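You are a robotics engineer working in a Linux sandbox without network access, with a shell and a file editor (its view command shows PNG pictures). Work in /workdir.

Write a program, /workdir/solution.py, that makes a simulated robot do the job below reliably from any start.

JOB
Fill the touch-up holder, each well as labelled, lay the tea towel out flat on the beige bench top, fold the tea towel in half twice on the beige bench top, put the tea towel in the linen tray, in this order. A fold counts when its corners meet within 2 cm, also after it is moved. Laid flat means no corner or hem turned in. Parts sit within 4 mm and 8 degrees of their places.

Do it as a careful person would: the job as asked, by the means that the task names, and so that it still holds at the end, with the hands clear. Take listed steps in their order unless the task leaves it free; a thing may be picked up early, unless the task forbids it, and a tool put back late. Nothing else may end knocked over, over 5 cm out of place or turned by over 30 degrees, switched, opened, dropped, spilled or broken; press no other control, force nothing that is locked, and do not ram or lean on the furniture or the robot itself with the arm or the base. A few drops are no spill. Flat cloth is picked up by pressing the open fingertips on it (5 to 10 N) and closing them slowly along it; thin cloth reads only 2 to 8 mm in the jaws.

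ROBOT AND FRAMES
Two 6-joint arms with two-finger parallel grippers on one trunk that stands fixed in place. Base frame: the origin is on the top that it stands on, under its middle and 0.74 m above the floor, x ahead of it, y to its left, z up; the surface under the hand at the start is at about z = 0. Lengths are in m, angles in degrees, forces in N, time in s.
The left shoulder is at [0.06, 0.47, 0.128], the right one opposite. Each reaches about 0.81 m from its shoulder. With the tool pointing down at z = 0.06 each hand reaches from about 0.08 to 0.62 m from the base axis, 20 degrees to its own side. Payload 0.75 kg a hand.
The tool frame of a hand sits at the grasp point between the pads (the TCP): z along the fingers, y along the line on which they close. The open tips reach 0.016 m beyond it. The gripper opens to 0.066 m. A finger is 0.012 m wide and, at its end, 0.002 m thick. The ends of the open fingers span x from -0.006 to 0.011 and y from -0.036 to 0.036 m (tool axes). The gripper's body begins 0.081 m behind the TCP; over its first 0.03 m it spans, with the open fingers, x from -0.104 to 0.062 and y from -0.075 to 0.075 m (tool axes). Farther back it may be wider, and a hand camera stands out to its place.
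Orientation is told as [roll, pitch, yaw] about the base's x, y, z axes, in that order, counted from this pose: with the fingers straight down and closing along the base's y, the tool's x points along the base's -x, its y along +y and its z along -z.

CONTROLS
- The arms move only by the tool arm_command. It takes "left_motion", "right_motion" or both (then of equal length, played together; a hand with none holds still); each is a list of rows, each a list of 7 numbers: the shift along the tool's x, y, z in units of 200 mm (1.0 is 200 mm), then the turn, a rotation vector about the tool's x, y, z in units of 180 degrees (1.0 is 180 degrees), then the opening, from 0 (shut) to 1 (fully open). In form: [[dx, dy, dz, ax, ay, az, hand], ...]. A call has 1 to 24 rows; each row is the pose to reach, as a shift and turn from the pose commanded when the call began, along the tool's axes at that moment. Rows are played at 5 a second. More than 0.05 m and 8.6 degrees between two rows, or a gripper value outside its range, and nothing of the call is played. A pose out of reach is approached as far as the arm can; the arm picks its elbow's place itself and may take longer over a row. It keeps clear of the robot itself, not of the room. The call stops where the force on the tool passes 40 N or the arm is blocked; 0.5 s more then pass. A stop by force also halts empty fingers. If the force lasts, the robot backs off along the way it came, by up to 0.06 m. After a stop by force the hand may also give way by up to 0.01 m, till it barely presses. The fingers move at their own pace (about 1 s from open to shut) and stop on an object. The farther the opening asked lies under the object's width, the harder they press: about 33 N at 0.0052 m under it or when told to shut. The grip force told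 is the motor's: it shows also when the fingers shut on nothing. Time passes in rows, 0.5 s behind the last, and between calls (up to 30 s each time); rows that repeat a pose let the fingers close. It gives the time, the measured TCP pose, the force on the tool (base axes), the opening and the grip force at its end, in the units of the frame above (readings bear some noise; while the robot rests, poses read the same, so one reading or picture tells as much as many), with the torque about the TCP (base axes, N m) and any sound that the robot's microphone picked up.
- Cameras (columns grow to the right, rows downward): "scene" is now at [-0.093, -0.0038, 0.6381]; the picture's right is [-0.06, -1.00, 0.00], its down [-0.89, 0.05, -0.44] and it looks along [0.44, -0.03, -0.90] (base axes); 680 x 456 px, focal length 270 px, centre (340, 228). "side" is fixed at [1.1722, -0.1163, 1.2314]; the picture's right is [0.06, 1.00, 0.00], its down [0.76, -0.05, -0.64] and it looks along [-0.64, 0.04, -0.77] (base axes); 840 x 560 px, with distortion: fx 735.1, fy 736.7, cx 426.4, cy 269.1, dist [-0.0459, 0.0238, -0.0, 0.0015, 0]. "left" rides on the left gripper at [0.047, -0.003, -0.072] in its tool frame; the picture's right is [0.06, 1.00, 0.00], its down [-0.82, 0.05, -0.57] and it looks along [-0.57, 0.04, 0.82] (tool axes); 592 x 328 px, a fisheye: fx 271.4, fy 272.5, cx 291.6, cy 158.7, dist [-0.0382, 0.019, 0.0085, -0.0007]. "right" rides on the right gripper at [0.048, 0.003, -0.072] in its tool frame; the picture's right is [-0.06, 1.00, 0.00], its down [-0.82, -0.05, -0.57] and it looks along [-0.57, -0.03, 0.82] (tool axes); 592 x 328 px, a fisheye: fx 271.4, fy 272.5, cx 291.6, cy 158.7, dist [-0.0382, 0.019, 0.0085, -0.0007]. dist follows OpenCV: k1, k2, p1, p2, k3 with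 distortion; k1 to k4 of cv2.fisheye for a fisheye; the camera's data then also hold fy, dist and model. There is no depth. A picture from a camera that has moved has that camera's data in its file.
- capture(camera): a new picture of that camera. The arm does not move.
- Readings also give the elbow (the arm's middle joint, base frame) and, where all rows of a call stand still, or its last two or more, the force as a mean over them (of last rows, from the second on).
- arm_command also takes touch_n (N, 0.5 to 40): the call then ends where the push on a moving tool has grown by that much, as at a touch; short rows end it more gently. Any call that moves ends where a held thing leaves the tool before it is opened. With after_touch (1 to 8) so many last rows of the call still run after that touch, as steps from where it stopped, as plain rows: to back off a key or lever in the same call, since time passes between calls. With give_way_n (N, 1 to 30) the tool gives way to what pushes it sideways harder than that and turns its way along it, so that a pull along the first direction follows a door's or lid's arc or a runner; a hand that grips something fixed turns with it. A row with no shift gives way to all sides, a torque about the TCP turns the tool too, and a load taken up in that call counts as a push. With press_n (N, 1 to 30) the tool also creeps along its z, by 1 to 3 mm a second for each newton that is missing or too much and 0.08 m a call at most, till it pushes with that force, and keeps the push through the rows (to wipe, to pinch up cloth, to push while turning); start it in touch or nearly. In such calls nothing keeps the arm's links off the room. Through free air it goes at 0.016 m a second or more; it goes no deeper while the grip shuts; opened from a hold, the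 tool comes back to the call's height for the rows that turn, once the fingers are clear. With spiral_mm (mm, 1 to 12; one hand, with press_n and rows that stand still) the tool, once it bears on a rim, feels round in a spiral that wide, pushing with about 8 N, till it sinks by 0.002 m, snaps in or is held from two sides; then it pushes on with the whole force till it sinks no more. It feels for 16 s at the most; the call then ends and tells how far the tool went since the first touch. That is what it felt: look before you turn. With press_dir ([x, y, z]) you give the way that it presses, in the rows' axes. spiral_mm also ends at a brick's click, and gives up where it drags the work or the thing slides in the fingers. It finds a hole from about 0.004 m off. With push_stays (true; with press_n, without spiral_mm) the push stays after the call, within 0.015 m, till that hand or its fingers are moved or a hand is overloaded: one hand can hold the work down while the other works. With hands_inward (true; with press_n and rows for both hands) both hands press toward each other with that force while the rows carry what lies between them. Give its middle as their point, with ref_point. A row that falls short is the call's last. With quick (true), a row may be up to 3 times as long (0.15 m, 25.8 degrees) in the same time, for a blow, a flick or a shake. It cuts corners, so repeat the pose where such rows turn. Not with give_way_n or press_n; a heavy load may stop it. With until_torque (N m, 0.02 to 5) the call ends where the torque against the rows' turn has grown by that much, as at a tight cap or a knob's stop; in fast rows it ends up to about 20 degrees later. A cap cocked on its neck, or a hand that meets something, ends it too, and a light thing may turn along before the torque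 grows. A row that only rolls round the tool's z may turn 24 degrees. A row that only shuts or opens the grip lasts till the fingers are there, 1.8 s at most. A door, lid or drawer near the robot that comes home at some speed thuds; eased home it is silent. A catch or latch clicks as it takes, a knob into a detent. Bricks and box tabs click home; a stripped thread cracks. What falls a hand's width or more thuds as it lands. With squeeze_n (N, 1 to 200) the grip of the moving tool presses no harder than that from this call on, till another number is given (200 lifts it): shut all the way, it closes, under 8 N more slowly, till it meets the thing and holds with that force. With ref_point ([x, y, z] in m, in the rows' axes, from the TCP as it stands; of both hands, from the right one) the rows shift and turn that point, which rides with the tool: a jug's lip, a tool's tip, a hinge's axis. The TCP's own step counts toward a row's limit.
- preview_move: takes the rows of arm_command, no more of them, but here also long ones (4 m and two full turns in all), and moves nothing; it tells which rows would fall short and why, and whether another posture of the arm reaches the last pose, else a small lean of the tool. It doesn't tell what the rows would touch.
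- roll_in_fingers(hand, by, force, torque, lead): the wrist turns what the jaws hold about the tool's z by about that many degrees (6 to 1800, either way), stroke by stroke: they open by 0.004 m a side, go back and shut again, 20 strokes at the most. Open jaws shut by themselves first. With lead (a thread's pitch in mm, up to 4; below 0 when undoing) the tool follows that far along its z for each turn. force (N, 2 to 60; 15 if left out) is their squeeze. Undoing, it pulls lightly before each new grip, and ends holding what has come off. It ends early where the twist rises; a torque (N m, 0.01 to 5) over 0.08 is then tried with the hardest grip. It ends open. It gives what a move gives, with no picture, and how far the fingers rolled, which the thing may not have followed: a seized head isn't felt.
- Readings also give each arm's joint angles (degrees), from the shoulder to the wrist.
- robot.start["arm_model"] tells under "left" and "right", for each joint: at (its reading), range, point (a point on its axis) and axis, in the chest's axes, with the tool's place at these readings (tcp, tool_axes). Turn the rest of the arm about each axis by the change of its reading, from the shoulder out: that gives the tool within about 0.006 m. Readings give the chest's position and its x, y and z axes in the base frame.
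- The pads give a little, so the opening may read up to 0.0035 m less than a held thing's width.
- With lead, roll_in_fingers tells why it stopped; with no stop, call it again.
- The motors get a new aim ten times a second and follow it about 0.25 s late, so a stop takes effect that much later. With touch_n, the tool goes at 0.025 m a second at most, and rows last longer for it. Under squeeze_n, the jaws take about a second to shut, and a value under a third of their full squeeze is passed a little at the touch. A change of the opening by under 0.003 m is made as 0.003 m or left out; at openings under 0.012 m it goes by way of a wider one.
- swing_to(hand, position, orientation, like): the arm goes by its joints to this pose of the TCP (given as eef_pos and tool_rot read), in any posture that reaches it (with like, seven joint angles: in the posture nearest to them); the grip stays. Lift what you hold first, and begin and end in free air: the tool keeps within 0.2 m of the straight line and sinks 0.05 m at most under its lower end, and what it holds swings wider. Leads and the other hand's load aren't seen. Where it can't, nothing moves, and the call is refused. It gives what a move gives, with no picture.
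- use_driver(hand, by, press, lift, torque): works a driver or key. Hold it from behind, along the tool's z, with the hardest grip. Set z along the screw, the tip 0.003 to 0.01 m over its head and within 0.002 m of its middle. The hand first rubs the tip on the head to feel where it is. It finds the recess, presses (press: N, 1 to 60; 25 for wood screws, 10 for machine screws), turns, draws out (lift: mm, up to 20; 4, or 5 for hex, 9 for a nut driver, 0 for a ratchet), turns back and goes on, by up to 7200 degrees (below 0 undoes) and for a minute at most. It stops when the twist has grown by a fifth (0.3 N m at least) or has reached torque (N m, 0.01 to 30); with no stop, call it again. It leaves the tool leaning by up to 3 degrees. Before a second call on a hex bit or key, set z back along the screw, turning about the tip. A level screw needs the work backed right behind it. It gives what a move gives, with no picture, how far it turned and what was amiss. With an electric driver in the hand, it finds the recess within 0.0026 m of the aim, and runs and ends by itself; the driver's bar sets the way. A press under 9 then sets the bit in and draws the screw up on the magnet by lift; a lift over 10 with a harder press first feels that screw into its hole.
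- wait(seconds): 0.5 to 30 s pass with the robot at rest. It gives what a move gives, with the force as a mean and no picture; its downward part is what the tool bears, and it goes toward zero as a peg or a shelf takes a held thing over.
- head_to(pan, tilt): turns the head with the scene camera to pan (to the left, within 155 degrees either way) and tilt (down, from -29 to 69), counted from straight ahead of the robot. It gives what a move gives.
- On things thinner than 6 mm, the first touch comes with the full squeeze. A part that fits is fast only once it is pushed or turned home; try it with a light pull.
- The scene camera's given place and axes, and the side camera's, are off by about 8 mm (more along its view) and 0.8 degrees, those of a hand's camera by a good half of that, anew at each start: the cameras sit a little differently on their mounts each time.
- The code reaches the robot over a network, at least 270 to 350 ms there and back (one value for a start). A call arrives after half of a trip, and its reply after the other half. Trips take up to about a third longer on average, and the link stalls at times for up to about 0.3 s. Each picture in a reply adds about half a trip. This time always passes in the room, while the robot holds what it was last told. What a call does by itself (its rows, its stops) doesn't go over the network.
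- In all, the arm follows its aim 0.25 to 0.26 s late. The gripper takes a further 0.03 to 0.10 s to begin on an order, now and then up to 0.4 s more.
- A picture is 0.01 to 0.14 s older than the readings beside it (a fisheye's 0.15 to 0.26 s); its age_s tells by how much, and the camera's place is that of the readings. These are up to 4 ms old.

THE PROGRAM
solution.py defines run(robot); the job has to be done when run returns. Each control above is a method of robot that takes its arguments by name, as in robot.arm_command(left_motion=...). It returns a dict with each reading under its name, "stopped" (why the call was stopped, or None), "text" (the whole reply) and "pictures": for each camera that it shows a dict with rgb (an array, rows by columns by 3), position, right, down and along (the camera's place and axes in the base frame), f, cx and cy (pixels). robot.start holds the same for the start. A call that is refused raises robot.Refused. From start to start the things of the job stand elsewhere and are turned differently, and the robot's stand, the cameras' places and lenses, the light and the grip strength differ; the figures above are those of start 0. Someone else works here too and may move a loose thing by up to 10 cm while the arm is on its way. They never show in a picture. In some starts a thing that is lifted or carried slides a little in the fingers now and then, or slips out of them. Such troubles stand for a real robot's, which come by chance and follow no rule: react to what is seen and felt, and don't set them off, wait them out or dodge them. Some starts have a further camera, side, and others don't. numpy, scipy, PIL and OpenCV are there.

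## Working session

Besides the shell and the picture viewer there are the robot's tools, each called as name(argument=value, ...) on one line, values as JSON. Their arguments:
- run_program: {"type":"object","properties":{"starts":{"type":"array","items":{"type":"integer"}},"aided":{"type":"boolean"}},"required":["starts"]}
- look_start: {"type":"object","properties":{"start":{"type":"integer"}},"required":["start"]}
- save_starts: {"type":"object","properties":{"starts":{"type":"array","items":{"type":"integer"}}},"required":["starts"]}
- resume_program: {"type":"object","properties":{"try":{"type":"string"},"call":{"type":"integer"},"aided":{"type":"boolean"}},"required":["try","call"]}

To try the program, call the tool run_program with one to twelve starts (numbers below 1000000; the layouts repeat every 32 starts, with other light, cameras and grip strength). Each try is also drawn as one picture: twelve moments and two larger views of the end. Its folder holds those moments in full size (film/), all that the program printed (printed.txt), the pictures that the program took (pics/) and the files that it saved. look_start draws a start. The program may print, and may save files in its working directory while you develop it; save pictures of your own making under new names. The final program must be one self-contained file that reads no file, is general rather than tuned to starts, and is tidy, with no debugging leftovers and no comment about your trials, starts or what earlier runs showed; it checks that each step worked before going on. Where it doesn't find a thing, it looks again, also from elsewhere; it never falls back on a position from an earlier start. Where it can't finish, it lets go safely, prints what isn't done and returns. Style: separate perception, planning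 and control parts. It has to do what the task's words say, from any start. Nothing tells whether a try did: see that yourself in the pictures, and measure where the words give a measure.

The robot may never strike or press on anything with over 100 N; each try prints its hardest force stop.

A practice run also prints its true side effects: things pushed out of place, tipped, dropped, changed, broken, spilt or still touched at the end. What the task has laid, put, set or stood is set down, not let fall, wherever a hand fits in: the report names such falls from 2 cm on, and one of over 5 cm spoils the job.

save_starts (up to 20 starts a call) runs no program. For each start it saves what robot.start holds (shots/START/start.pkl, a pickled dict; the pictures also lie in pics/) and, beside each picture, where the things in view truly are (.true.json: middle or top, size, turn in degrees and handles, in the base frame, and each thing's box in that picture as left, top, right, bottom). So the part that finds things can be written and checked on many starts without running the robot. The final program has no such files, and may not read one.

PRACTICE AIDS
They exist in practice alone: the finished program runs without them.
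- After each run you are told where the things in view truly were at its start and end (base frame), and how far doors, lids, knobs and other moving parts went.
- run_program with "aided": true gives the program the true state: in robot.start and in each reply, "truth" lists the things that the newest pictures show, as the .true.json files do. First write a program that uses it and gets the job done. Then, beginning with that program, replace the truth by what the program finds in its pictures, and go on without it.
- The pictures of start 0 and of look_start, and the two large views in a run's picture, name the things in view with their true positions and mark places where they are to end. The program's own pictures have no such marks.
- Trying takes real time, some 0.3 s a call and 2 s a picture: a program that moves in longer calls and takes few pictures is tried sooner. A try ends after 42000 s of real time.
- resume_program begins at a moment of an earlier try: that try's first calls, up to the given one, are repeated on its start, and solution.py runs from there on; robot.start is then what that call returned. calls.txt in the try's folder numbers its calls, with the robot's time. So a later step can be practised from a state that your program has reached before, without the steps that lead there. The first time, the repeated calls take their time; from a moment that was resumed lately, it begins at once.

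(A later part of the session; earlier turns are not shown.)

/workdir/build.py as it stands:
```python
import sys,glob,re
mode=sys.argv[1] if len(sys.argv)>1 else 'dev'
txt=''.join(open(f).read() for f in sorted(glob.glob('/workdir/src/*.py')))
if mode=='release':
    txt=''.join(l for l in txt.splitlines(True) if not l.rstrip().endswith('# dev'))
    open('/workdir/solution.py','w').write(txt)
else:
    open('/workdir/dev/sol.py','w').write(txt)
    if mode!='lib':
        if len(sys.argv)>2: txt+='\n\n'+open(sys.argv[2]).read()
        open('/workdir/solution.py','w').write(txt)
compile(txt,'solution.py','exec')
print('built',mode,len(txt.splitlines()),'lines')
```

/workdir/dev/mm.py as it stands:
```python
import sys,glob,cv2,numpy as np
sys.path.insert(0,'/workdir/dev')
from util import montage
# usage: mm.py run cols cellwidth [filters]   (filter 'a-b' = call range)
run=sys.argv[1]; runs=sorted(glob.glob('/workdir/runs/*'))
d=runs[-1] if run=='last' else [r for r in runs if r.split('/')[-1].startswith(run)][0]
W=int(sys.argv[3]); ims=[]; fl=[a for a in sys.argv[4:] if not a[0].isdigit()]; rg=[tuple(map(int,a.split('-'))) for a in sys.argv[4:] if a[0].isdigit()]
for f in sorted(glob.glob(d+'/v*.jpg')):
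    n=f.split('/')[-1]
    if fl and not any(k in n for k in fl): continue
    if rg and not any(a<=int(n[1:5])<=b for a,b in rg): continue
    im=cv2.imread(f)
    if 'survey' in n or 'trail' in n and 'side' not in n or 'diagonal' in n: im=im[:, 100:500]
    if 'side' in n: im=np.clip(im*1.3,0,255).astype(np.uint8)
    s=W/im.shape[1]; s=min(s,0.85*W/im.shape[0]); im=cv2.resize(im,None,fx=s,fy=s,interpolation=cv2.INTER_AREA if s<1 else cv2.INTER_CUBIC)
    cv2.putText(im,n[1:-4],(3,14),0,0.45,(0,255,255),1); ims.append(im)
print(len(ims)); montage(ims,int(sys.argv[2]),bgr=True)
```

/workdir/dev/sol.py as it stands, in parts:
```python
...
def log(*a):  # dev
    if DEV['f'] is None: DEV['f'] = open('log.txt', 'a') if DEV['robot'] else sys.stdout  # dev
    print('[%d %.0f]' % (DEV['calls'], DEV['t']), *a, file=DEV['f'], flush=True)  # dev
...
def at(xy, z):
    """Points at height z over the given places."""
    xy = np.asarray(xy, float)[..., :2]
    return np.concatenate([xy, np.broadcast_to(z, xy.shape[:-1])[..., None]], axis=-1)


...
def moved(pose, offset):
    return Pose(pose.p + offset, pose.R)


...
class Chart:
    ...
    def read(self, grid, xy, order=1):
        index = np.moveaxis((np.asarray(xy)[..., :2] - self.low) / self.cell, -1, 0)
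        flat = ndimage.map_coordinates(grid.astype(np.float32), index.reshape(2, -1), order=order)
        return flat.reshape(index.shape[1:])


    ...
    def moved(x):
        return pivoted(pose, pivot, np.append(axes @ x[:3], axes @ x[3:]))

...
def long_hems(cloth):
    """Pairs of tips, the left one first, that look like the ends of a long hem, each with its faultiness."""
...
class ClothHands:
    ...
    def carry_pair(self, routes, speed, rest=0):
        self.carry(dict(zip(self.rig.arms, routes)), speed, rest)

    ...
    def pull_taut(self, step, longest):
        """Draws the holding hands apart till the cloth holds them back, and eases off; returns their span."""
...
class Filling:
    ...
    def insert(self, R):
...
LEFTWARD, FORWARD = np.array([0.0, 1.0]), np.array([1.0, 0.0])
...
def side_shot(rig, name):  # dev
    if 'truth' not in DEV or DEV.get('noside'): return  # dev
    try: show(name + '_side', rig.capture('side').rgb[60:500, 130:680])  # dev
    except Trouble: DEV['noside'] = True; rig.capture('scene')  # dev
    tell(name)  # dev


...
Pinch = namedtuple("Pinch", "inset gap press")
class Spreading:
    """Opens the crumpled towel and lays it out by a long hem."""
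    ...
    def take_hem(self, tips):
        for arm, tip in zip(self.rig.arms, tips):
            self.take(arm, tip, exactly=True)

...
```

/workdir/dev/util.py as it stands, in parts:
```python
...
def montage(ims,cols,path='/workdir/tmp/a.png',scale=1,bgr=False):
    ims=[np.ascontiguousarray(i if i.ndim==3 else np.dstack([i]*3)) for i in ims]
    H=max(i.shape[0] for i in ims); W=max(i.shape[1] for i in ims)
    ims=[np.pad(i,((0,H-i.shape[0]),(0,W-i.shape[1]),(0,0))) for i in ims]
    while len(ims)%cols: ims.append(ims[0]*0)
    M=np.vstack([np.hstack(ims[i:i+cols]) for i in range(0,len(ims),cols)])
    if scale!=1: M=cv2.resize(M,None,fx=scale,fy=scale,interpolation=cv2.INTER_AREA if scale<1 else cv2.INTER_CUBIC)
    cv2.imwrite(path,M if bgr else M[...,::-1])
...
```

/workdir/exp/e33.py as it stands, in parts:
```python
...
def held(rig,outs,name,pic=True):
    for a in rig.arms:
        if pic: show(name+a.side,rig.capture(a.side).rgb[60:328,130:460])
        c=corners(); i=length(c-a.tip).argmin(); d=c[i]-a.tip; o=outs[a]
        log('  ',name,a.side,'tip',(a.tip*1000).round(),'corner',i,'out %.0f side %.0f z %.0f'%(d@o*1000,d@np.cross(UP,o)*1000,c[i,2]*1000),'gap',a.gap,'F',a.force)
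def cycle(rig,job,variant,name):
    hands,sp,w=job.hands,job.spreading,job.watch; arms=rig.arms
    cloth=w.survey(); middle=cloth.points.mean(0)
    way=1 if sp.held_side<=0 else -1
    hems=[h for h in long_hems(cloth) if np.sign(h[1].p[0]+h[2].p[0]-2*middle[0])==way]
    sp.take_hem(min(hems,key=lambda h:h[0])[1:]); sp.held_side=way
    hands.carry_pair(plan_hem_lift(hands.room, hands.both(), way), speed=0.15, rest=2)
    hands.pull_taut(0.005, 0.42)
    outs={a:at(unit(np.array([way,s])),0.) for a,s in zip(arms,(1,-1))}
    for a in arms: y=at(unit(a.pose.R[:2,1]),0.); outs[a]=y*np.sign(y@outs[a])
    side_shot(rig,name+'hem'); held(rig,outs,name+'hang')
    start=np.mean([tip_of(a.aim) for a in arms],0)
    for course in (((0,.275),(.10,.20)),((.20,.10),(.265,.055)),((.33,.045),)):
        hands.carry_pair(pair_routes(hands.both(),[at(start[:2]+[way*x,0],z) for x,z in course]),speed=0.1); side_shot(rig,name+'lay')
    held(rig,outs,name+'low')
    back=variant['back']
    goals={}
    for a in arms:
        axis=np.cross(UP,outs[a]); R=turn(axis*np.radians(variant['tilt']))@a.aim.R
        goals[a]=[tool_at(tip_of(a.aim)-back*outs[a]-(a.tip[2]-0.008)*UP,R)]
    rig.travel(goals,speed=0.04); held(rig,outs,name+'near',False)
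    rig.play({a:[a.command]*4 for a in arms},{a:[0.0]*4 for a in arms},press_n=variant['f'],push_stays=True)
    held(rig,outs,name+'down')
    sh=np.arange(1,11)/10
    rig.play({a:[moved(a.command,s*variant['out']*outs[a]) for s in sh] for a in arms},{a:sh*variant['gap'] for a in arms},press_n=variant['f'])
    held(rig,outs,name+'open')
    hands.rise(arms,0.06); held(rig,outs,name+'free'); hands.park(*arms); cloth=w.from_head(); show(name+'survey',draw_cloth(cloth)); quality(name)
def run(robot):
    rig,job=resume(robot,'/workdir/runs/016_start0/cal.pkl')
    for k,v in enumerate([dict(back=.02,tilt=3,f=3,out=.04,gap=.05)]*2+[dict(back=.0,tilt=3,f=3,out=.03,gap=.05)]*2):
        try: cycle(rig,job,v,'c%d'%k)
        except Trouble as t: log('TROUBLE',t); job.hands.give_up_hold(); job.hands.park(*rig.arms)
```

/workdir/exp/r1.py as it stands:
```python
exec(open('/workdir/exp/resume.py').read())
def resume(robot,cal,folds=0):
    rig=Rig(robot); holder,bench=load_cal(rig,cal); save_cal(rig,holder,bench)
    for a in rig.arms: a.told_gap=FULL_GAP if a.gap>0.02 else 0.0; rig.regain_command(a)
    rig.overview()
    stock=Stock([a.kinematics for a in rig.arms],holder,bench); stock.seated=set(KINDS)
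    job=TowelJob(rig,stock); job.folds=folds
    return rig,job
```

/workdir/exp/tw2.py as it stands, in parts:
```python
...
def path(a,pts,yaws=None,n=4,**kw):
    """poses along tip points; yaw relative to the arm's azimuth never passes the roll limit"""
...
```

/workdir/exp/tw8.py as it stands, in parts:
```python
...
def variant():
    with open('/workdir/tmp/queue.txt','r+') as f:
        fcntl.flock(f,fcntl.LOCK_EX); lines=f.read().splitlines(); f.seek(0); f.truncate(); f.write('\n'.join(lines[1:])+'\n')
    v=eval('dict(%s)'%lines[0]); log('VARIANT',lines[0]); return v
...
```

View /workdir/tmp/a.png

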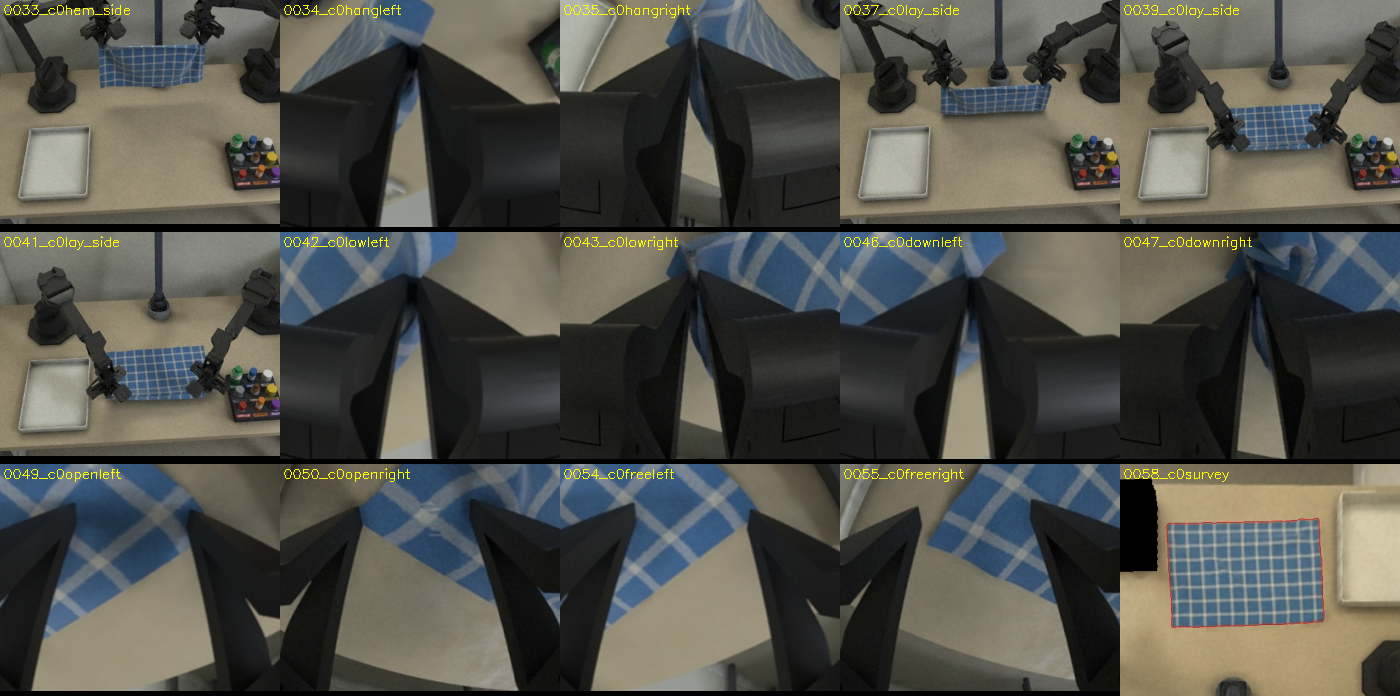

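```bash
cd /workdir && python3 dev/mm.py 050 5 280 c1 && cp tmp/a.png tmp/b.png
```

```text
15
```

View /workdir/tmp/b.png

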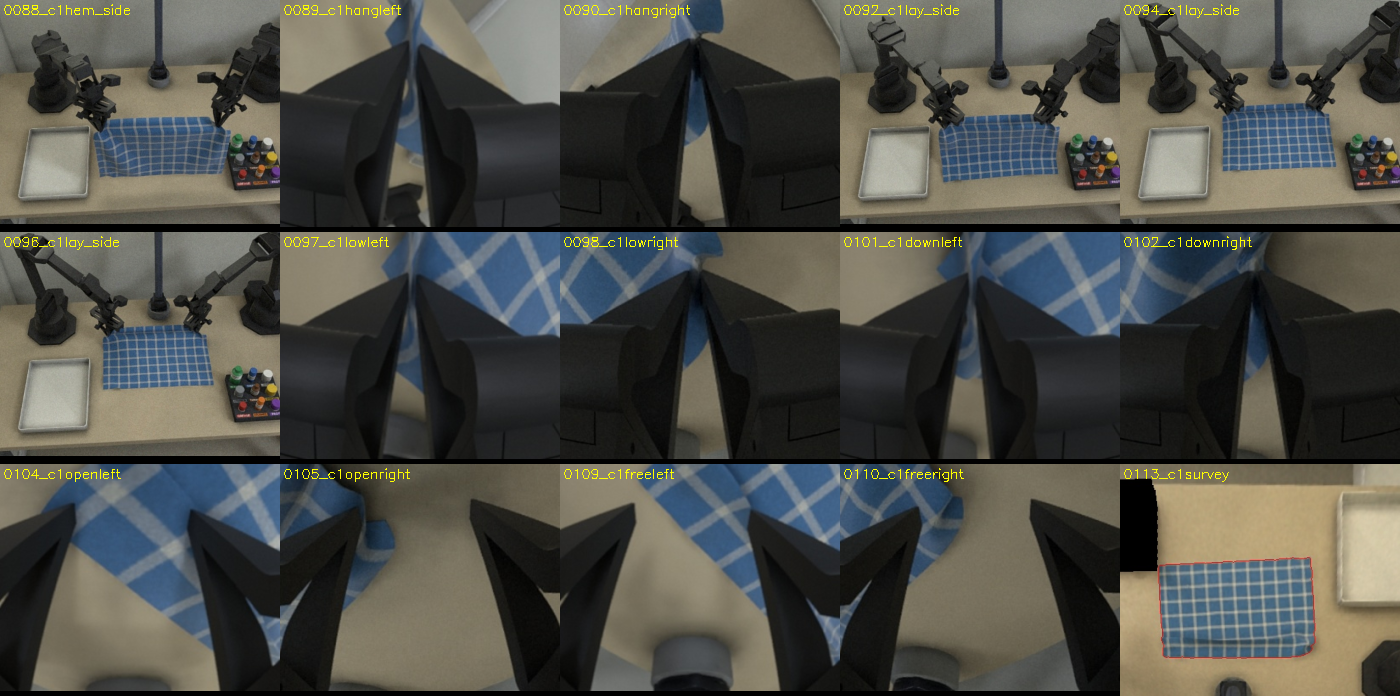

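```bash
cd /workdir && ls runs/050_start0/pics | tail -30 | tr '\n' ' '; python3 - <<'E'
import cv2,glob,sys
sys.path.insert(0,'dev')
from util import montage
d='runs/050_start0/'
ims=[cv2.resize(cv2.imread(d+'v0113_c1survey.jpg')[130:300,120:420],None,fx=2.3,fy=2.3,interpolation=cv2.INTER_CUBIC)]
for n in ('v0088_c1hem_side','v0094_c1lay_side','v0096_c1lay_side'):
    im=cv2.imread(d+n+'.jpg')[170:360,150:470]; ims.append(cv2.resize(cv2.convertScaleAbs(im,alpha=1.4),None,fx=2.1,fy=2.1,interpolation=cv2.INTER_CUBIC))
montage(ims,2,bgr=True)
E
```

```text
510_left.json 510_left.png 511_right.json 511_right.png 513_side.json 513_side.png 515_side.json 515_side.png 517_side.json 517_side.png 518_left.json 518_left.png 519_right.json 519_right.png 523_left.json 523_left.png 524_right.json 524_right.png 526_left.json 526_left.png 527_right.json 527_right.png 531_left.json 531_left.png 532_right.json 532_right.png 535_scene.json 535_scene.png 536_scene.json 536_scene.png 
```

View /workdir/tmp/a.png

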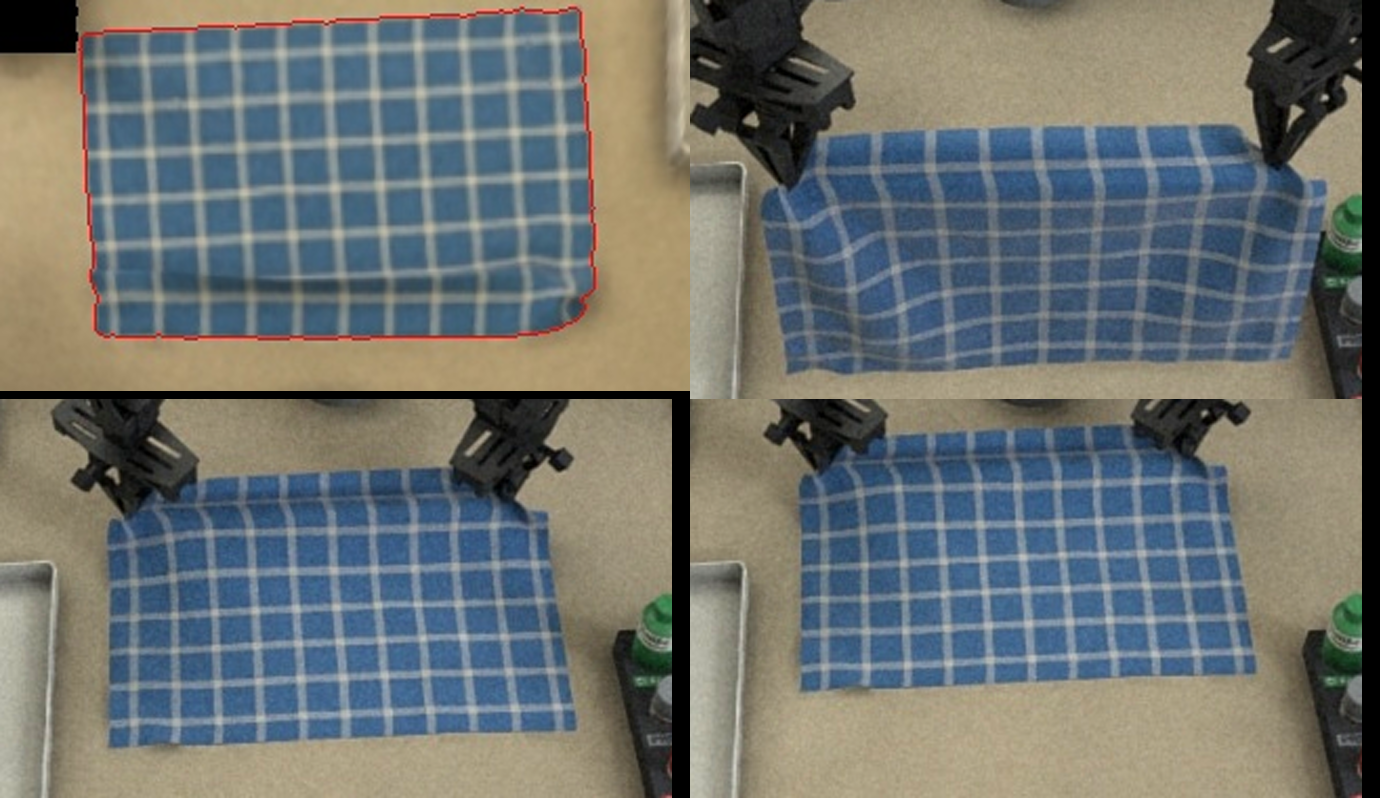

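```bash
cd /workdir && python3 - <<'E'
s=open('exp/e33.py').read()
s=s.replace("""    hems=[h for h in long_hems(cloth) if np.sign(h[1].p[0]+h[2].p[0]-2*middle[0])==way]
    sp.take_hem(min(hems,key=lambda h:h[0])[1:]); sp.held_side=way
""","""    side=lambda h:int(np.sign(h[1].p[0]+h[2].p[0]-2*middle[0]))
    h=min(long_hems(cloth),key=lambda h:h[0]+0.02*(side(h)!=way)); way=side(h); log('WAY',way,variant)
    sp.take_hem(h[1:]); sp.held_side=way
""")
s=s.replace("hands.pull_taut(0.005, 0.42)","hands.pull_taut(0.005, 0.42); hands.carry_pair([[moved(a.aim,at(-s*variant['ease']*LEFTWARD,0.))] for a,s in zip(arms,(1,-1))],0.03)")
s=s.replace("side_shot(rig,name+'hem'); held(rig,outs,name+'hang')","side_shot(rig,name+'hem')")
s=s.replace("for course in (((0,.275),(.10,.20)),((.20,.10),(.265,.055)),((.33,.045),)):","for course in (((0,.275),(.10,.20),(.20,.10),(.265,.055),(.325,.045)),):")
s=s.replace("-back*outs[a]","+back*way*np.array([1.,0,0])").replace("held(rig,outs,name+'low')","held(rig,outs,name+'low',False)").replace("held(rig,outs,name+'free');","")
s=s.replace("[dict(back=.02,tilt=3,f=3,out=.04,gap=.05)]*2+[dict(back=.0,tilt=3,f=3,out=.03,gap=.05)]*2","[dict(back=.012,tilt=3,f=3,out=.04,gap=.05,ease=.004)]*6")
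open('exp/e34.py','w').write(s)
E
python3 build.py dev exp/e34.py
```

```text
built dev 2928 lines
```

resume_program(try="runs/031_start0", call=371, aided=true)

```text
start 0: the program ran to its end; ended at 1216 s after 265 calls; force stops 0; side effects: none; picture: runs/051_start0/film.png
truly, at the start (base frame, m): cleaner bottle middle [0.035, 0.133, 0.053], turned -175.0 degrees; swab tube middle [0.122, 0.154, 0.043], turned -133.0 degrees; cavity paint pot middle [0.221, 0.215, 0.03], turned 92.0 degrees; primer pot middle [0.304, 0.379, 0.03], turned -76.0 degrees; thinner bottle middle [0.389, 0.181, 0.04], turned 47.0 degrees; polish jar middle [0.181, 0.385, 0.028], turned 116.0 degrees; grease pot middle [0.268, 0.461, 0.028], turned -78.0 degrees; brush tube middle [0.024, 0.278, 0.043], turned 170.0 degrees; sanding paste pot middle [0.326, 0.313, 0.028], turned -26.0 degrees; tea towel middle [0.434, -0.061, 0.021], its own corners [[0.446, -0.108, 0.002], [0.314, -0.132, 0.01], [0.495, 0.01, 0.03], [0.559, -0.116, 0.001]], 22% lying open; beige bench top top [0.26, -0.02, 0.0], turned 90.0 degrees; tray top [0.41, -0.415, 0.004], turned 90.0 degrees; touch-up holder middle [0.475, 0.32, 0.016], turned 90.0 degrees; linen tray middle [0.41, -0.415, 0.015], turned 90.0 degrees
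truly, at the end (base frame, m): cleaner bottle middle [0.403, 0.261, 0.059], turned -161.0 degrees; swab tube middle [0.402, 0.322, 0.049], turned -78.0 degrees; cavity paint pot middle [0.402, 0.383, 0.036], turned 136.0 degrees; primer pot middle [0.464, 0.262, 0.036], turned -83.0 degrees; thinner bottle middle [0.463, 0.321, 0.046], turned 38.0 degrees; polish jar middle [0.465, 0.382, 0.034], turned 139.0 degrees; grease pot middle [0.525, 0.261, 0.034], turned -100.0 degrees; brush tube middle [0.526, 0.321, 0.049], turned -106.0 degrees; sanding paste pot middle [0.526, 0.382, 0.034], turned -5.0 degrees; tea towel middle [0.365, -0.052, 0.001], its own corners [[0.217, -0.255, 0.001], [0.507, -0.274, 0.002], [0.482, 0.145, 0.001], [0.22, 0.166, 0.004]], 98% lying open; beige bench top top [0.26, -0.02, 0.0], turned 90.0 degrees; tray top [0.41, -0.415, 0.004], turned 90.0 degrees; linen tray middle [0.41, -0.415, 0.015], turned 90.0 degrees; touch-up holder middle [0.469, 0.322, 0.016], turned 90.0 degrees; steel parts dish middle [0.12, 0.81, 0.191], turned 90.0 degrees
```

```bash
cd /workdir && grep "Q \|WAY\|low\|down\|open \|TAKE\|TROUB" runs/051_start0/log.txt | grep -v TRUE | cut -c1-200 | head -120; python3 dev/mm.py 051 7 200 c0 c1 c2 c3 c4 c5
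```

```text
[4 690] WAY 1 {'back': 0.012, 'tilt': 3, 'f': 3, 'out': 0.04, 'gap': 0.05, 'ease': 0.004}
[15 711]   TAKE left Pinch(inset=0.035, gap=0.05, press=6) gap 0.0025 lean 0
[25 730]   TAKE right Pinch(inset=0.035, gap=0.05, press=6) gap 0.0025 lean 0
[35 749]    c0low left tip [440. 144.  29.] corner 2 out 2 side 3 z 14 gap 0.0027 F [-5.1 -0.7 -0.3]
[35 749]    c0low right tip [ 442. -220.   39.] corner 1 out 8 side 8 z 21 gap 0.0025 F [-5.8  3.2 -1.9]
[38 753]    c0down left tip [454. 144.   2.] corner 2 out 1 side -4 z 1 gap 0.0025 F [-1.4 -3.2  0.9]
[39 753]    c0down right tip [ 458. -218.    5.] corner 1 out 17 side 8 z 1 gap 0.0025 F [-0.7  4.6  1.9]
[41 757]    c0open left tip [481. 173.   1.] corner 2 out -0 side -43 z 1 gap 0.0495 F [-7.1  2.   3.9]
[42 757]    c0open right tip [ 484. -254.    5.] corner 1 out 42 side 8 z 1 gap 0.0501 F [-5.8 -1.1  4. ]
[48 769] Q c0 01 289 32 289 03 431 12 424 02 510 13 523 z [1. 4. 1. 2.] open 0.98 top 0.009
[49 769] WAY -1 {'back': 0.012, 'tilt': 3, 'f': 3, 'out': 0.04, 'gap': 0.05, 'ease': 0.004}
[59 794]   TAKE left Pinch(inset=0.035, gap=0.05, press=6) gap 0.0022 lean 0
[69 816]   TAKE right Pinch(inset=0.035, gap=0.05, press=6) gap 0.0025 lean 0
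[78 832]    c1low left tip [165. 148.  30.] corner 3 out 25 side 18 z 11 gap 0.0021 F [  0.3 -11.7  -1. ]
[78 832]    c1low right tip [ 165. -221.   40.] corner 0 out -7 side -9 z 21 gap 0.0034 F [ 2.  10.6 -0.2]
[81 836]    c1down left tip [153. 148.   9.] corner 3 out 31 side 12 z 13 gap 0.0021 F [ 0.5 -7.1  0.2]
[82 836]    c1down right tip [ 153. -220.   14.] corner 0 out -8 side -6 z 1 gap 0.0033 F [0.  4.5 4.5]
[84 840]    c1open left tip [127. 177.   0.] corner 3 out 62 side 20 z 3 gap 0.0501 F [ 3.3 -5.3  6.4]
[85 840]    c1open right tip [ 130. -255.    1.] corner 0 out -40 side -52 z 1 gap 0.0496 F [4.  4.5 2.2]
[91 856] Q c1 01 280 32 293 03 399 12 425 02 481 13 522 z [1. 4. 1. 2.] open 1.0 top 0.016
[92 856] WAY -1 {'back': 0.012, 'tilt': 3, 'f': 3, 'out': 0.04, 'gap': 0.05, 'ease': 0.004}
[102 882]   TAKE left Pinch(inset=0.035, gap=0.05, press=6) gap 0.0029 lean 0
[112 908]   TAKE right Pinch(inset=0.035, gap=0.05, press=6) gap 0.0025 lean 0
[121 925]    c2low left tip [165. 149.  31.] corner 3 out 14 side -4 z 25 gap 0.0029 F [  1.8 -12.6  -1.2]
[121 925]    c2low right tip [ 164. -222.   41.] corner 0 out -3 side -7 z 24 gap 0.0053 F [ 1.  11.5 -0.4]
[124 930]    c2down left tip [152. 148.  10.] corner 3 out 13 side -4 z 4 gap 0.0027 F [ 0.5 -7.2  0.6]
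[125 930]    c2down right tip [ 153. -219.   14.] corner 0 out -10 side -5 z 1 gap 0.0029 F [-0.1  5.1  6. ]
[127 934]    c2open left tip [127. 175.   0.] corner 3 out 37 side 13 z 0 gap 0.0492 F [ 2.1 -7.8  6.2]
[128 934]    c2open right tip [ 129. -253.    1.] corner 0 out -33 side -25 z 1 gap 0.0498 F [2.3 4.8 2. ]
[134 949] Q c2 01 275 32 291 03 389 12 425 02 467 13 522 z [1. 4. 1. 2.] open 0.98 top 0.016
[135 949] WAY 1 {'back': 0.012, 'tilt': 3, 'f': 3, 'out': 0.04, 'gap': 0.05, 'ease': 0.004}
[146 977]   TAKE left Pinch(inset=0.035, gap=0.05, press=6) gap 0.0025 lean 0
[155 996]   TAKE right Pinch(inset=0.035, gap=0.05, press=6) gap 0.0025 lean 0
[165 1014]    c3low left tip [439. 148.  29.] corner 2 out 2 side -2 z 28 gap 0.0025 F [-6.1  0.1 -0.2]
[165 1014]    c3low right tip [ 442. -220.   40.] corner 1 out 8 side 0 z 22 gap 0.0025 F [-4.2  2.1  0.3]
[168 1018]    c3down left tip [453. 146.  12.] corner 2 out 1 side -3 z 11 gap 0.0025 F [-3.4 -2.3  4.7]
[169 1018]    c3down right tip [ 457. -221.    4.] corner 1 out 17 side -1 z 1 gap 0.0025 F [-1.   3.   2.9]
[171 1022]    c3open left tip [480. 175.   1.] corner 2 out -21 side -37 z 1 gap 0.0495 F [-9.1  2.2  5.5]
[172 1022]    c3open right tip [ 486. -254.    5.] corner 1 out 40 side -2 z 1 gap 0.0496 F [-5.  -0.5  4.9]
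[178 1034] Q c3 01 287 32 266 03 425 12 418 02 486 13 521 z [1. 3. 1. 2.] open 1.0 top 0.016
[179 1034] WAY -1 {'back': 0.012, 'tilt': 3, 'f': 3, 'out': 0.04, 'gap': 0.05, 'ease': 0.004}
[189 1059]   TAKE left Pinch(inset=0.035, gap=0.05, press=6) gap 0.0027 lean 0
[199 1090]   TAKE right Pinch(inset=0.035, gap=0.05, press=6) gap 0.0025 lean 0
[208 1106]    c4low left tip [164. 147.  29.] corner 3 out 7 side -2 z 18 gap 0.0033 F [  2.6 -12.2  -1.1]
[208 1106]    c4low right tip [ 165. -221.   41.] corner 0 out -4 side -7 z 26 gap 0.0025 F [ 2.5 11.1 -0.6]
[211 1110]    c4down left tip [152. 147.   8.] corner 3 out 12 side -1 z 1 gap 0.0029 F [ 0.6 -7.3 -0.5]
[212 1110]    c4down right tip [ 154. -219.   14.] corner 0 out -5 side -6 z 1 gap 0.0025 F [-0.6  5.7  5.6]
[214 1114]    c4open left tip [127. 177.  -0.] corner 3 out 40 side 0 z 4 gap 0.0499 F [ 2.5 -4.9  7.4]
[215 1114]    c4open right tip [ 128. -252.    1.] corner 0 out -34 side -53 z 1 gap 0.0496 F [3.6 5.2 2.3]
[221 1130] Q c4 01 275 32 292 03 391 12 427 02 475 13 519 z [1. 4. 1. 4.] open 0.97 top 0.016
[222 1130] WAY 1 {'back': 0.012, 'tilt': 3, 'f': 3, 'out': 0.04, 'gap': 0.05, 'ease': 0.004}
[233 1154]   TAKE left Pinch(inset=0.035, gap=0.05, press=6) gap 0.0025 lean 10
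[243 1179]   TAKE right Pinch(inset=0.035, gap=0.05, press=6) gap 0.0027 lean 0
[252 1196]    c5low left tip [440. 146.  33.] corner 2 out 2 side -0 z 17 gap 0.0025 F [-5.5  0.5  0.6]
[252 1196]    c5low right tip [ 443. -218.   41.] corner 1 out 6 side 3 z 26 gap 0.0025 F [-4.5  0.3 -0.5]
[255 1200]    c5down left tip [457. 144.   3.] corner 2 out -0 side -5 z 1 gap 0.0025 F [ 0.1 -2.8  2.1]
[256 1200]    c5down right tip [ 457. -219.    4.] corner 1 out 12 side 3 z 1 gap 0.0027 F [-3.4  1.3  4.4]
[258 1203]    c5open left tip [481. 168.   1.] corner 2 out -15 side -14 z 1 gap 0.0496 F [-9.2  1.8  4.5]
[259 1203]    c5open right tip [ 484. -251.    5.] corner 1 out 38 side 1 z 0 gap 0.0496 F [-4.5 -1.6  5.3]
[265 1215] Q c5 01 291 32 263 03 421 12 420 02 480 13 525 z [1. 2. 1. 4.] open 0.98 top 0.016
42
```

View /workdir/tmp/a.png

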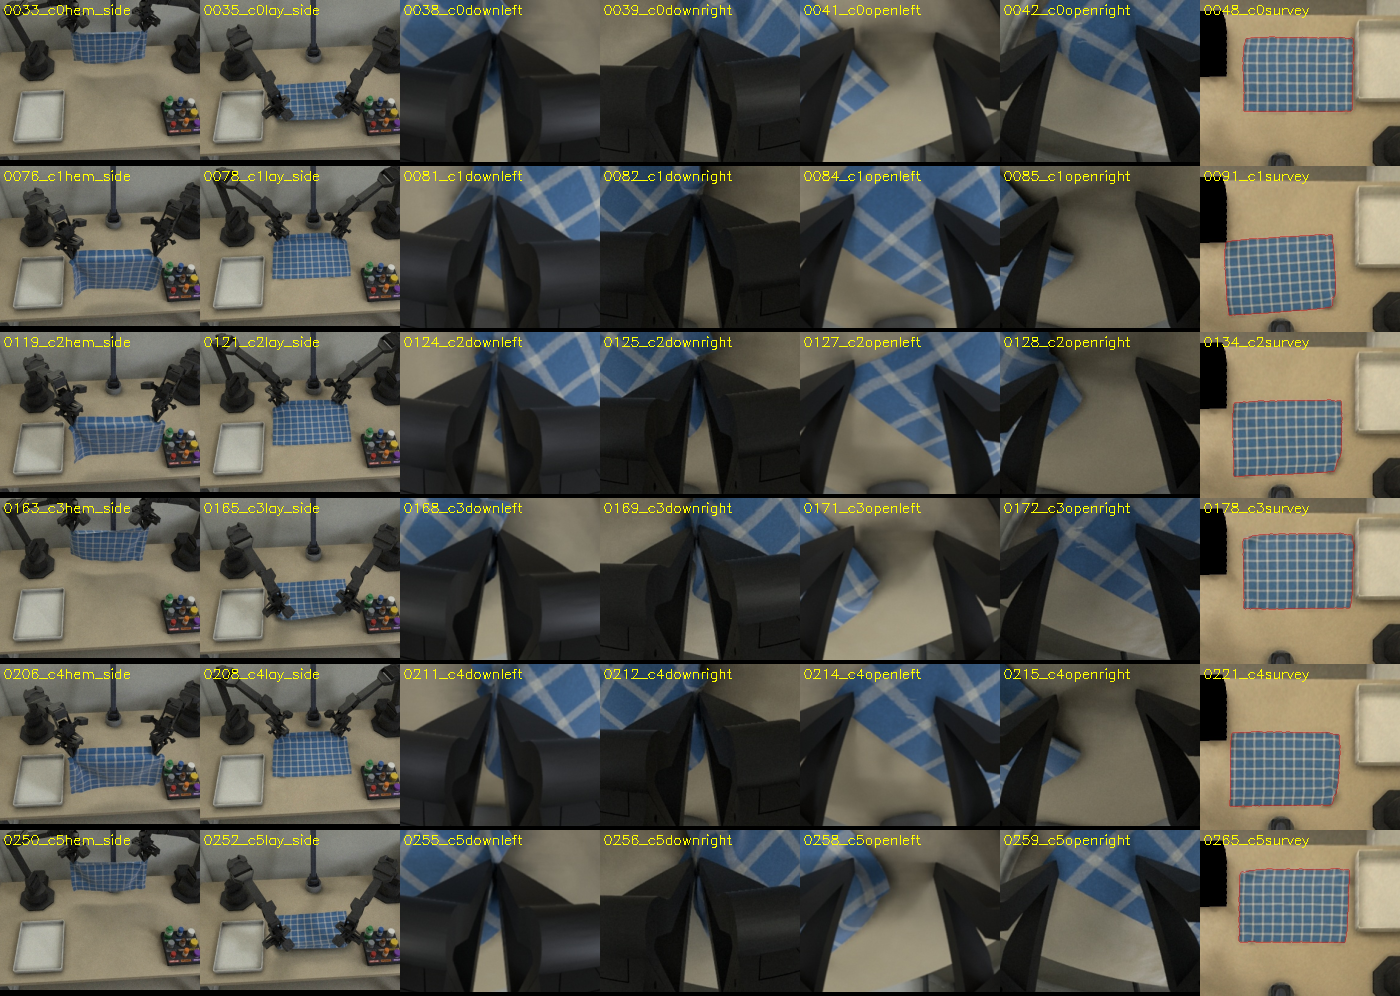

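```bash
cd /workdir && python3 - <<'E'
s=open('exp/e34.py').read()
s=s.replace("[dict(back=.012,tilt=3,f=3,out=.04,gap=.05,ease=.004)]*6","[dict(back=.008,tilt=3,f=3,out=.03,gap=.05,ease=.004)]*6")
s=s.replace("    for k,v in enumerate","    Spreading.CORNER_PINCHES=[Pinch(0.046,0.046,6),Pinch(0.05,0.056,7.5),Pinch(0.054,0.064,9)]\n    for k,v in enumerate")
open('exp/e35.py','w').write(s)
E
python3 build.py dev exp/e35.py
```

```text
built dev 2929 lines
```

resume_program(try="runs/031_start0", call=371, aided=true)

```text
start 0: the program ran to its end; ended at 1318 s after 311 calls; force stops 0; side effects: none; picture: runs/052_start0/film.png
truly, at the start (base frame, m): cleaner bottle middle [0.035, 0.133, 0.053], turned -175.0 degrees; swab tube middle [0.122, 0.154, 0.043], turned -133.0 degrees; cavity paint pot middle [0.221, 0.215, 0.03], turned 92.0 degrees; primer pot middle [0.304, 0.379, 0.03], turned -76.0 degrees; thinner bottle middle [0.389, 0.181, 0.04], turned 47.0 degrees; polish jar middle [0.181, 0.385, 0.028], turned 116.0 degrees; grease pot middle [0.268, 0.461, 0.028], turned -78.0 degrees; brush tube middle [0.024, 0.278, 0.043], turned 170.0 degrees; sanding paste pot middle [0.326, 0.313, 0.028], turned -26.0 degrees; tea towel middle [0.434, -0.061, 0.021], its own corners [[0.446, -0.108, 0.002], [0.314, -0.132, 0.01], [0.495, 0.01, 0.03], [0.559, -0.116, 0.001]], 22% lying open; beige bench top top [0.26, -0.02, 0.0], turned 90.0 degrees; tray top [0.41, -0.415, 0.004], turned 90.0 degrees; touch-up holder middle [0.475, 0.32, 0.016], turned 90.0 degrees; linen tray middle [0.41, -0.415, 0.015], turned 90.0 degrees
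truly, at the end (base frame, m): cleaner bottle middle [0.403, 0.261, 0.059], turned -161.0 degrees; swab tube middle [0.402, 0.322, 0.049], turned -78.0 degrees; cavity paint pot middle [0.402, 0.383, 0.036], turned 136.0 degrees; primer pot middle [0.464, 0.262, 0.036], turned -83.0 degrees; thinner bottle middle [0.463, 0.321, 0.046], turned 38.0 degrees; polish jar middle [0.465, 0.382, 0.034], turned 139.0 degrees; grease pot middle [0.525, 0.261, 0.034], turned -100.0 degrees; brush tube middle [0.526, 0.321, 0.049], turned -106.0 degrees; sanding paste pot middle [0.526, 0.382, 0.034], turned -5.0 degrees; tea towel middle [0.249, -0.057, 0.001], its own corners [[0.13, -0.282, 0.001], [0.398, -0.256, 0.01], [0.378, 0.17, 0.002], [0.087, 0.132, 0.004]], 98% lying open; beige bench top top [0.26, -0.02, 0.0], turned 90.0 degrees; tray top [0.41, -0.415, 0.004], turned 90.0 degrees; linen tray middle [0.41, -0.415, 0.015], turned 90.0 degrees; touch-up holder middle [0.469, 0.322, 0.016], turned 90.0 degrees; steel parts dish middle [0.12, 0.81, 0.191], turned 90.0 degrees
```

```bash
cd /workdir && grep "Q \|WAY\|low\|down\|open \|TAKE\|TROUB" runs/052_start0/log.txt | grep -v TRUE | cut -c1-130 | head -120; python3 dev/mm.py 052 7 200 c0 c1 c2 c3 c4 c5
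```

```text
[4 690] WAY 1 {'back': 0.008, 'tilt': 3, 'f': 3, 'out': 0.03, 'gap': 0.05, 'ease': 0.004}
[15 718]   TAKE left Pinch(inset=0.046, gap=0.046, press=6) gap 0.0 lean 0
[24 739]   TAKE left Pinch(inset=0.05, gap=0.056, press=7.5) gap 0.0 lean 0
[39 770]   TAKE left Pinch(inset=0.054, gap=0.064, press=9) gap 0.0022 lean 0
[41 772] TROUBLE the towel's corner is not where it was
[46 782] WAY -1 {'back': 0.008, 'tilt': 3, 'f': 3, 'out': 0.03, 'gap': 0.05, 'ease': 0.004}
[61 822]   TAKE left Pinch(inset=0.046, gap=0.046, press=6) gap 0.0022 lean 0
[76 853]   TAKE right Pinch(inset=0.046, gap=0.046, press=6) gap 0.0 lean 0
[90 879]   TAKE right Pinch(inset=0.05, gap=0.056, press=7.5) gap 0.0025 lean 0
[99 896]    c1low left tip [163. 138.  33.] corner 3 out 28 side 5 z 15 gap 0.0022 F [  1.6 -15.1  -0.8]
[99 896]    c1low right tip [ 163. -215.   42.] corner 0 out -4 side -3 z 15 gap 0.0045 F [ 1.  13.6 -1.3]
[102 900]    c1down left tip [155. 139.  11.] corner 3 out 30 side 2 z 1 gap 0.0022 F [ 1.  -8.3  0.5]
[103 900]    c1down right tip [ 157. -212.   11.] corner 0 out -9 side -4 z 1 gap 0.004 F [0.1 7.6 3.4]
[105 904]    c1open left tip [137. 163.  -1.] corner 3 out 28 side 67 z 3 gap 0.0498 F [ 3.6 -7.1  4.6]
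[106 904]    c1open right tip [ 138. -238.    4.] corner 0 out 31 side -24 z 1 gap 0.0496 F [2.6 5.2 9.1]
[112 919] Q c1 01 275 32 291 03 400 12 429 02 498 13 505 z [1. 4. 1. 3.] open 0.99 top 0.017
[113 919] WAY 1 {'back': 0.008, 'tilt': 3, 'f': 3, 'out': 0.03, 'gap': 0.05, 'ease': 0.004}
[127 957]   TAKE left Pinch(inset=0.046, gap=0.046, press=6) gap 0.0 lean 0
[142 983]   TAKE left Pinch(inset=0.05, gap=0.056, press=7.5) gap 0.0143 lean 0
[152 1008]   TAKE right Pinch(inset=0.046, gap=0.046, press=6) gap 0.0022 lean 0
[161 1024]    c2low left tip [438. 131.  28.] corner 2 out 22 side -6 z 1 gap 0.0135 F [-6.   0.5 -0.9]
[161 1024]    c2low right tip [ 443. -203.   41.] corner 1 out 22 side 2 z 1 gap 0.0022 F [-4.3  1.7 -0.1]
[164 1028]    c2down left tip [450. 129.   3.] corner 2 out 23 side -23 z 1 gap 0.0135 F [ 0.8 -4.3  2.4]
[165 1028]    c2down right tip [ 454. -203.    5.] corner 1 out 14 side -9 z 1 gap 0.0022 F [0.4 2.7 4.2]
[167 1032]    c2open left tip [470. 157.   2.] corner 2 out 44 side -17 z 1 gap 0.0493 F [-5.8  3.6  0.9]
[168 1032]    c2open right tip [ 470. -231.    4.] corner 1 out 5 side 8 z 1 gap 0.0499 F [-4.9 -2.6  4.6]
[174 1044] Q c2 01 258 32 295 03 427 12 412 02 522 13 482 z [2. 1. 2. 2.] open 0.99 top 0.014
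[175 1044] WAY -1 {'back': 0.008, 'tilt': 3, 'f': 3, 'out': 0.03, 'gap': 0.05, 'ease': 0.004}
[186 1069]   TAKE left Pinch(inset=0.046, gap=0.046, press=6) gap 0.0022 lean 0
[201 1098]   TAKE right Pinch(inset=0.046, gap=0.046, press=6) gap 0.0 lean 0
[212 1126]   TAKE right Pinch(inset=0.05, gap=0.056, press=7.5) gap 0.0025 lean 0
[221 1142]    c3low left tip [163. 141.  31.] corner 3 out 33 side 9 z 22 gap 0.0022 F [  2.1 -12.6  -0.8]
[221 1142]    c3low right tip [ 164. -212.   41.] corner 0 out 28 side 4 z 21 gap 0.0024 F [ 2.  11.7 -0.7]
[224 1146]    c3down left tip [155. 140.  12.] corner 3 out 32 side 7 z 2 gap 0.0022 F [ 1.3 -7.6  1.7]
[225 1146]    c3down right tip [ 157. -212.   14.] corner 0 out 14 side 25 z 1 gap 0.0024 F [0.  5.6 4.2]
[227 1150]    c3open left tip [135. 161.  -0.] corner 3 out 47 side 30 z 2 gap 0.0495 F [ 2.4 -5.   5.3]
[228 1150]    c3open right tip [ 139. -245.    5.] corner 0 out 22 side -0 z 1 gap 0.0504 F [ 1.5  3.1 -0.4]
[234 1165] Q c3 01 273 32 297 03 431 12 426 02 513 13 516 z [ 1. 10.  2.  2.] open 1.0 top 0.014
[235 1165] WAY 1 {'back': 0.008, 'tilt': 3, 'f': 3, 'out': 0.03, 'gap': 0.05, 'ease': 0.004}
[246 1192]   TAKE left Pinch(inset=0.046, gap=0.046, press=6) gap 0.0 lean 0
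[261 1218]   TAKE left Pinch(inset=0.05, gap=0.056, press=7.5) gap 0.0024 lean 0
[263 1220] TROUBLE the towel's corner is not where it was
[268 1231] WAY -1 {'back': 0.008, 'tilt': 3, 'f': 3, 'out': 0.03, 'gap': 0.05, 'ease': 0.004}
[278 1253]   TAKE left Pinch(inset=0.046, gap=0.046, press=6) gap 0.0022 lean 0
[289 1275]   TAKE right Pinch(inset=0.046, gap=0.046, press=6) gap 0.0042 lean 0
[298 1294]    c5low left tip [163. 138.  32.] corner 3 out 18 side 5 z 1 gap 0.0022 F [  1.9 -15.   -0.9]
[298 1294]    c5low right tip [ 165. -214.   41.] corner 0 out 3 side 4 z 13 gap 0.0034 F [ 1.8 13.5 -0.3]
[301 1298]    c5down left tip [156. 138.  12.] corner 3 out 30 side -1 z 2 gap 0.0022 F [ 0.6 -9.   2.4]
[302 1298]    c5down right tip [ 158. -212.   11.] corner 0 out 8 side 21 z 1 gap 0.0032 F [0.2 7.6 1.9]
[304 1302]    c5open left tip [136. 163.  -1.] corner 3 out 14 side 58 z 5 gap 0.0499 F [ 3.1 -7.   4.6]
[305 1302]    c5open right tip [ 145. -241.    3.] corner 0 out 29 side 13 z 0 gap 0.0499 F [2.2 5.1 8.4]
[311 1317] Q c5 01 269 32 293 03 416 12 427 02 516 13 497 z [ 1. 10.  2.  4.] open 0.98 top 0.014
28
```

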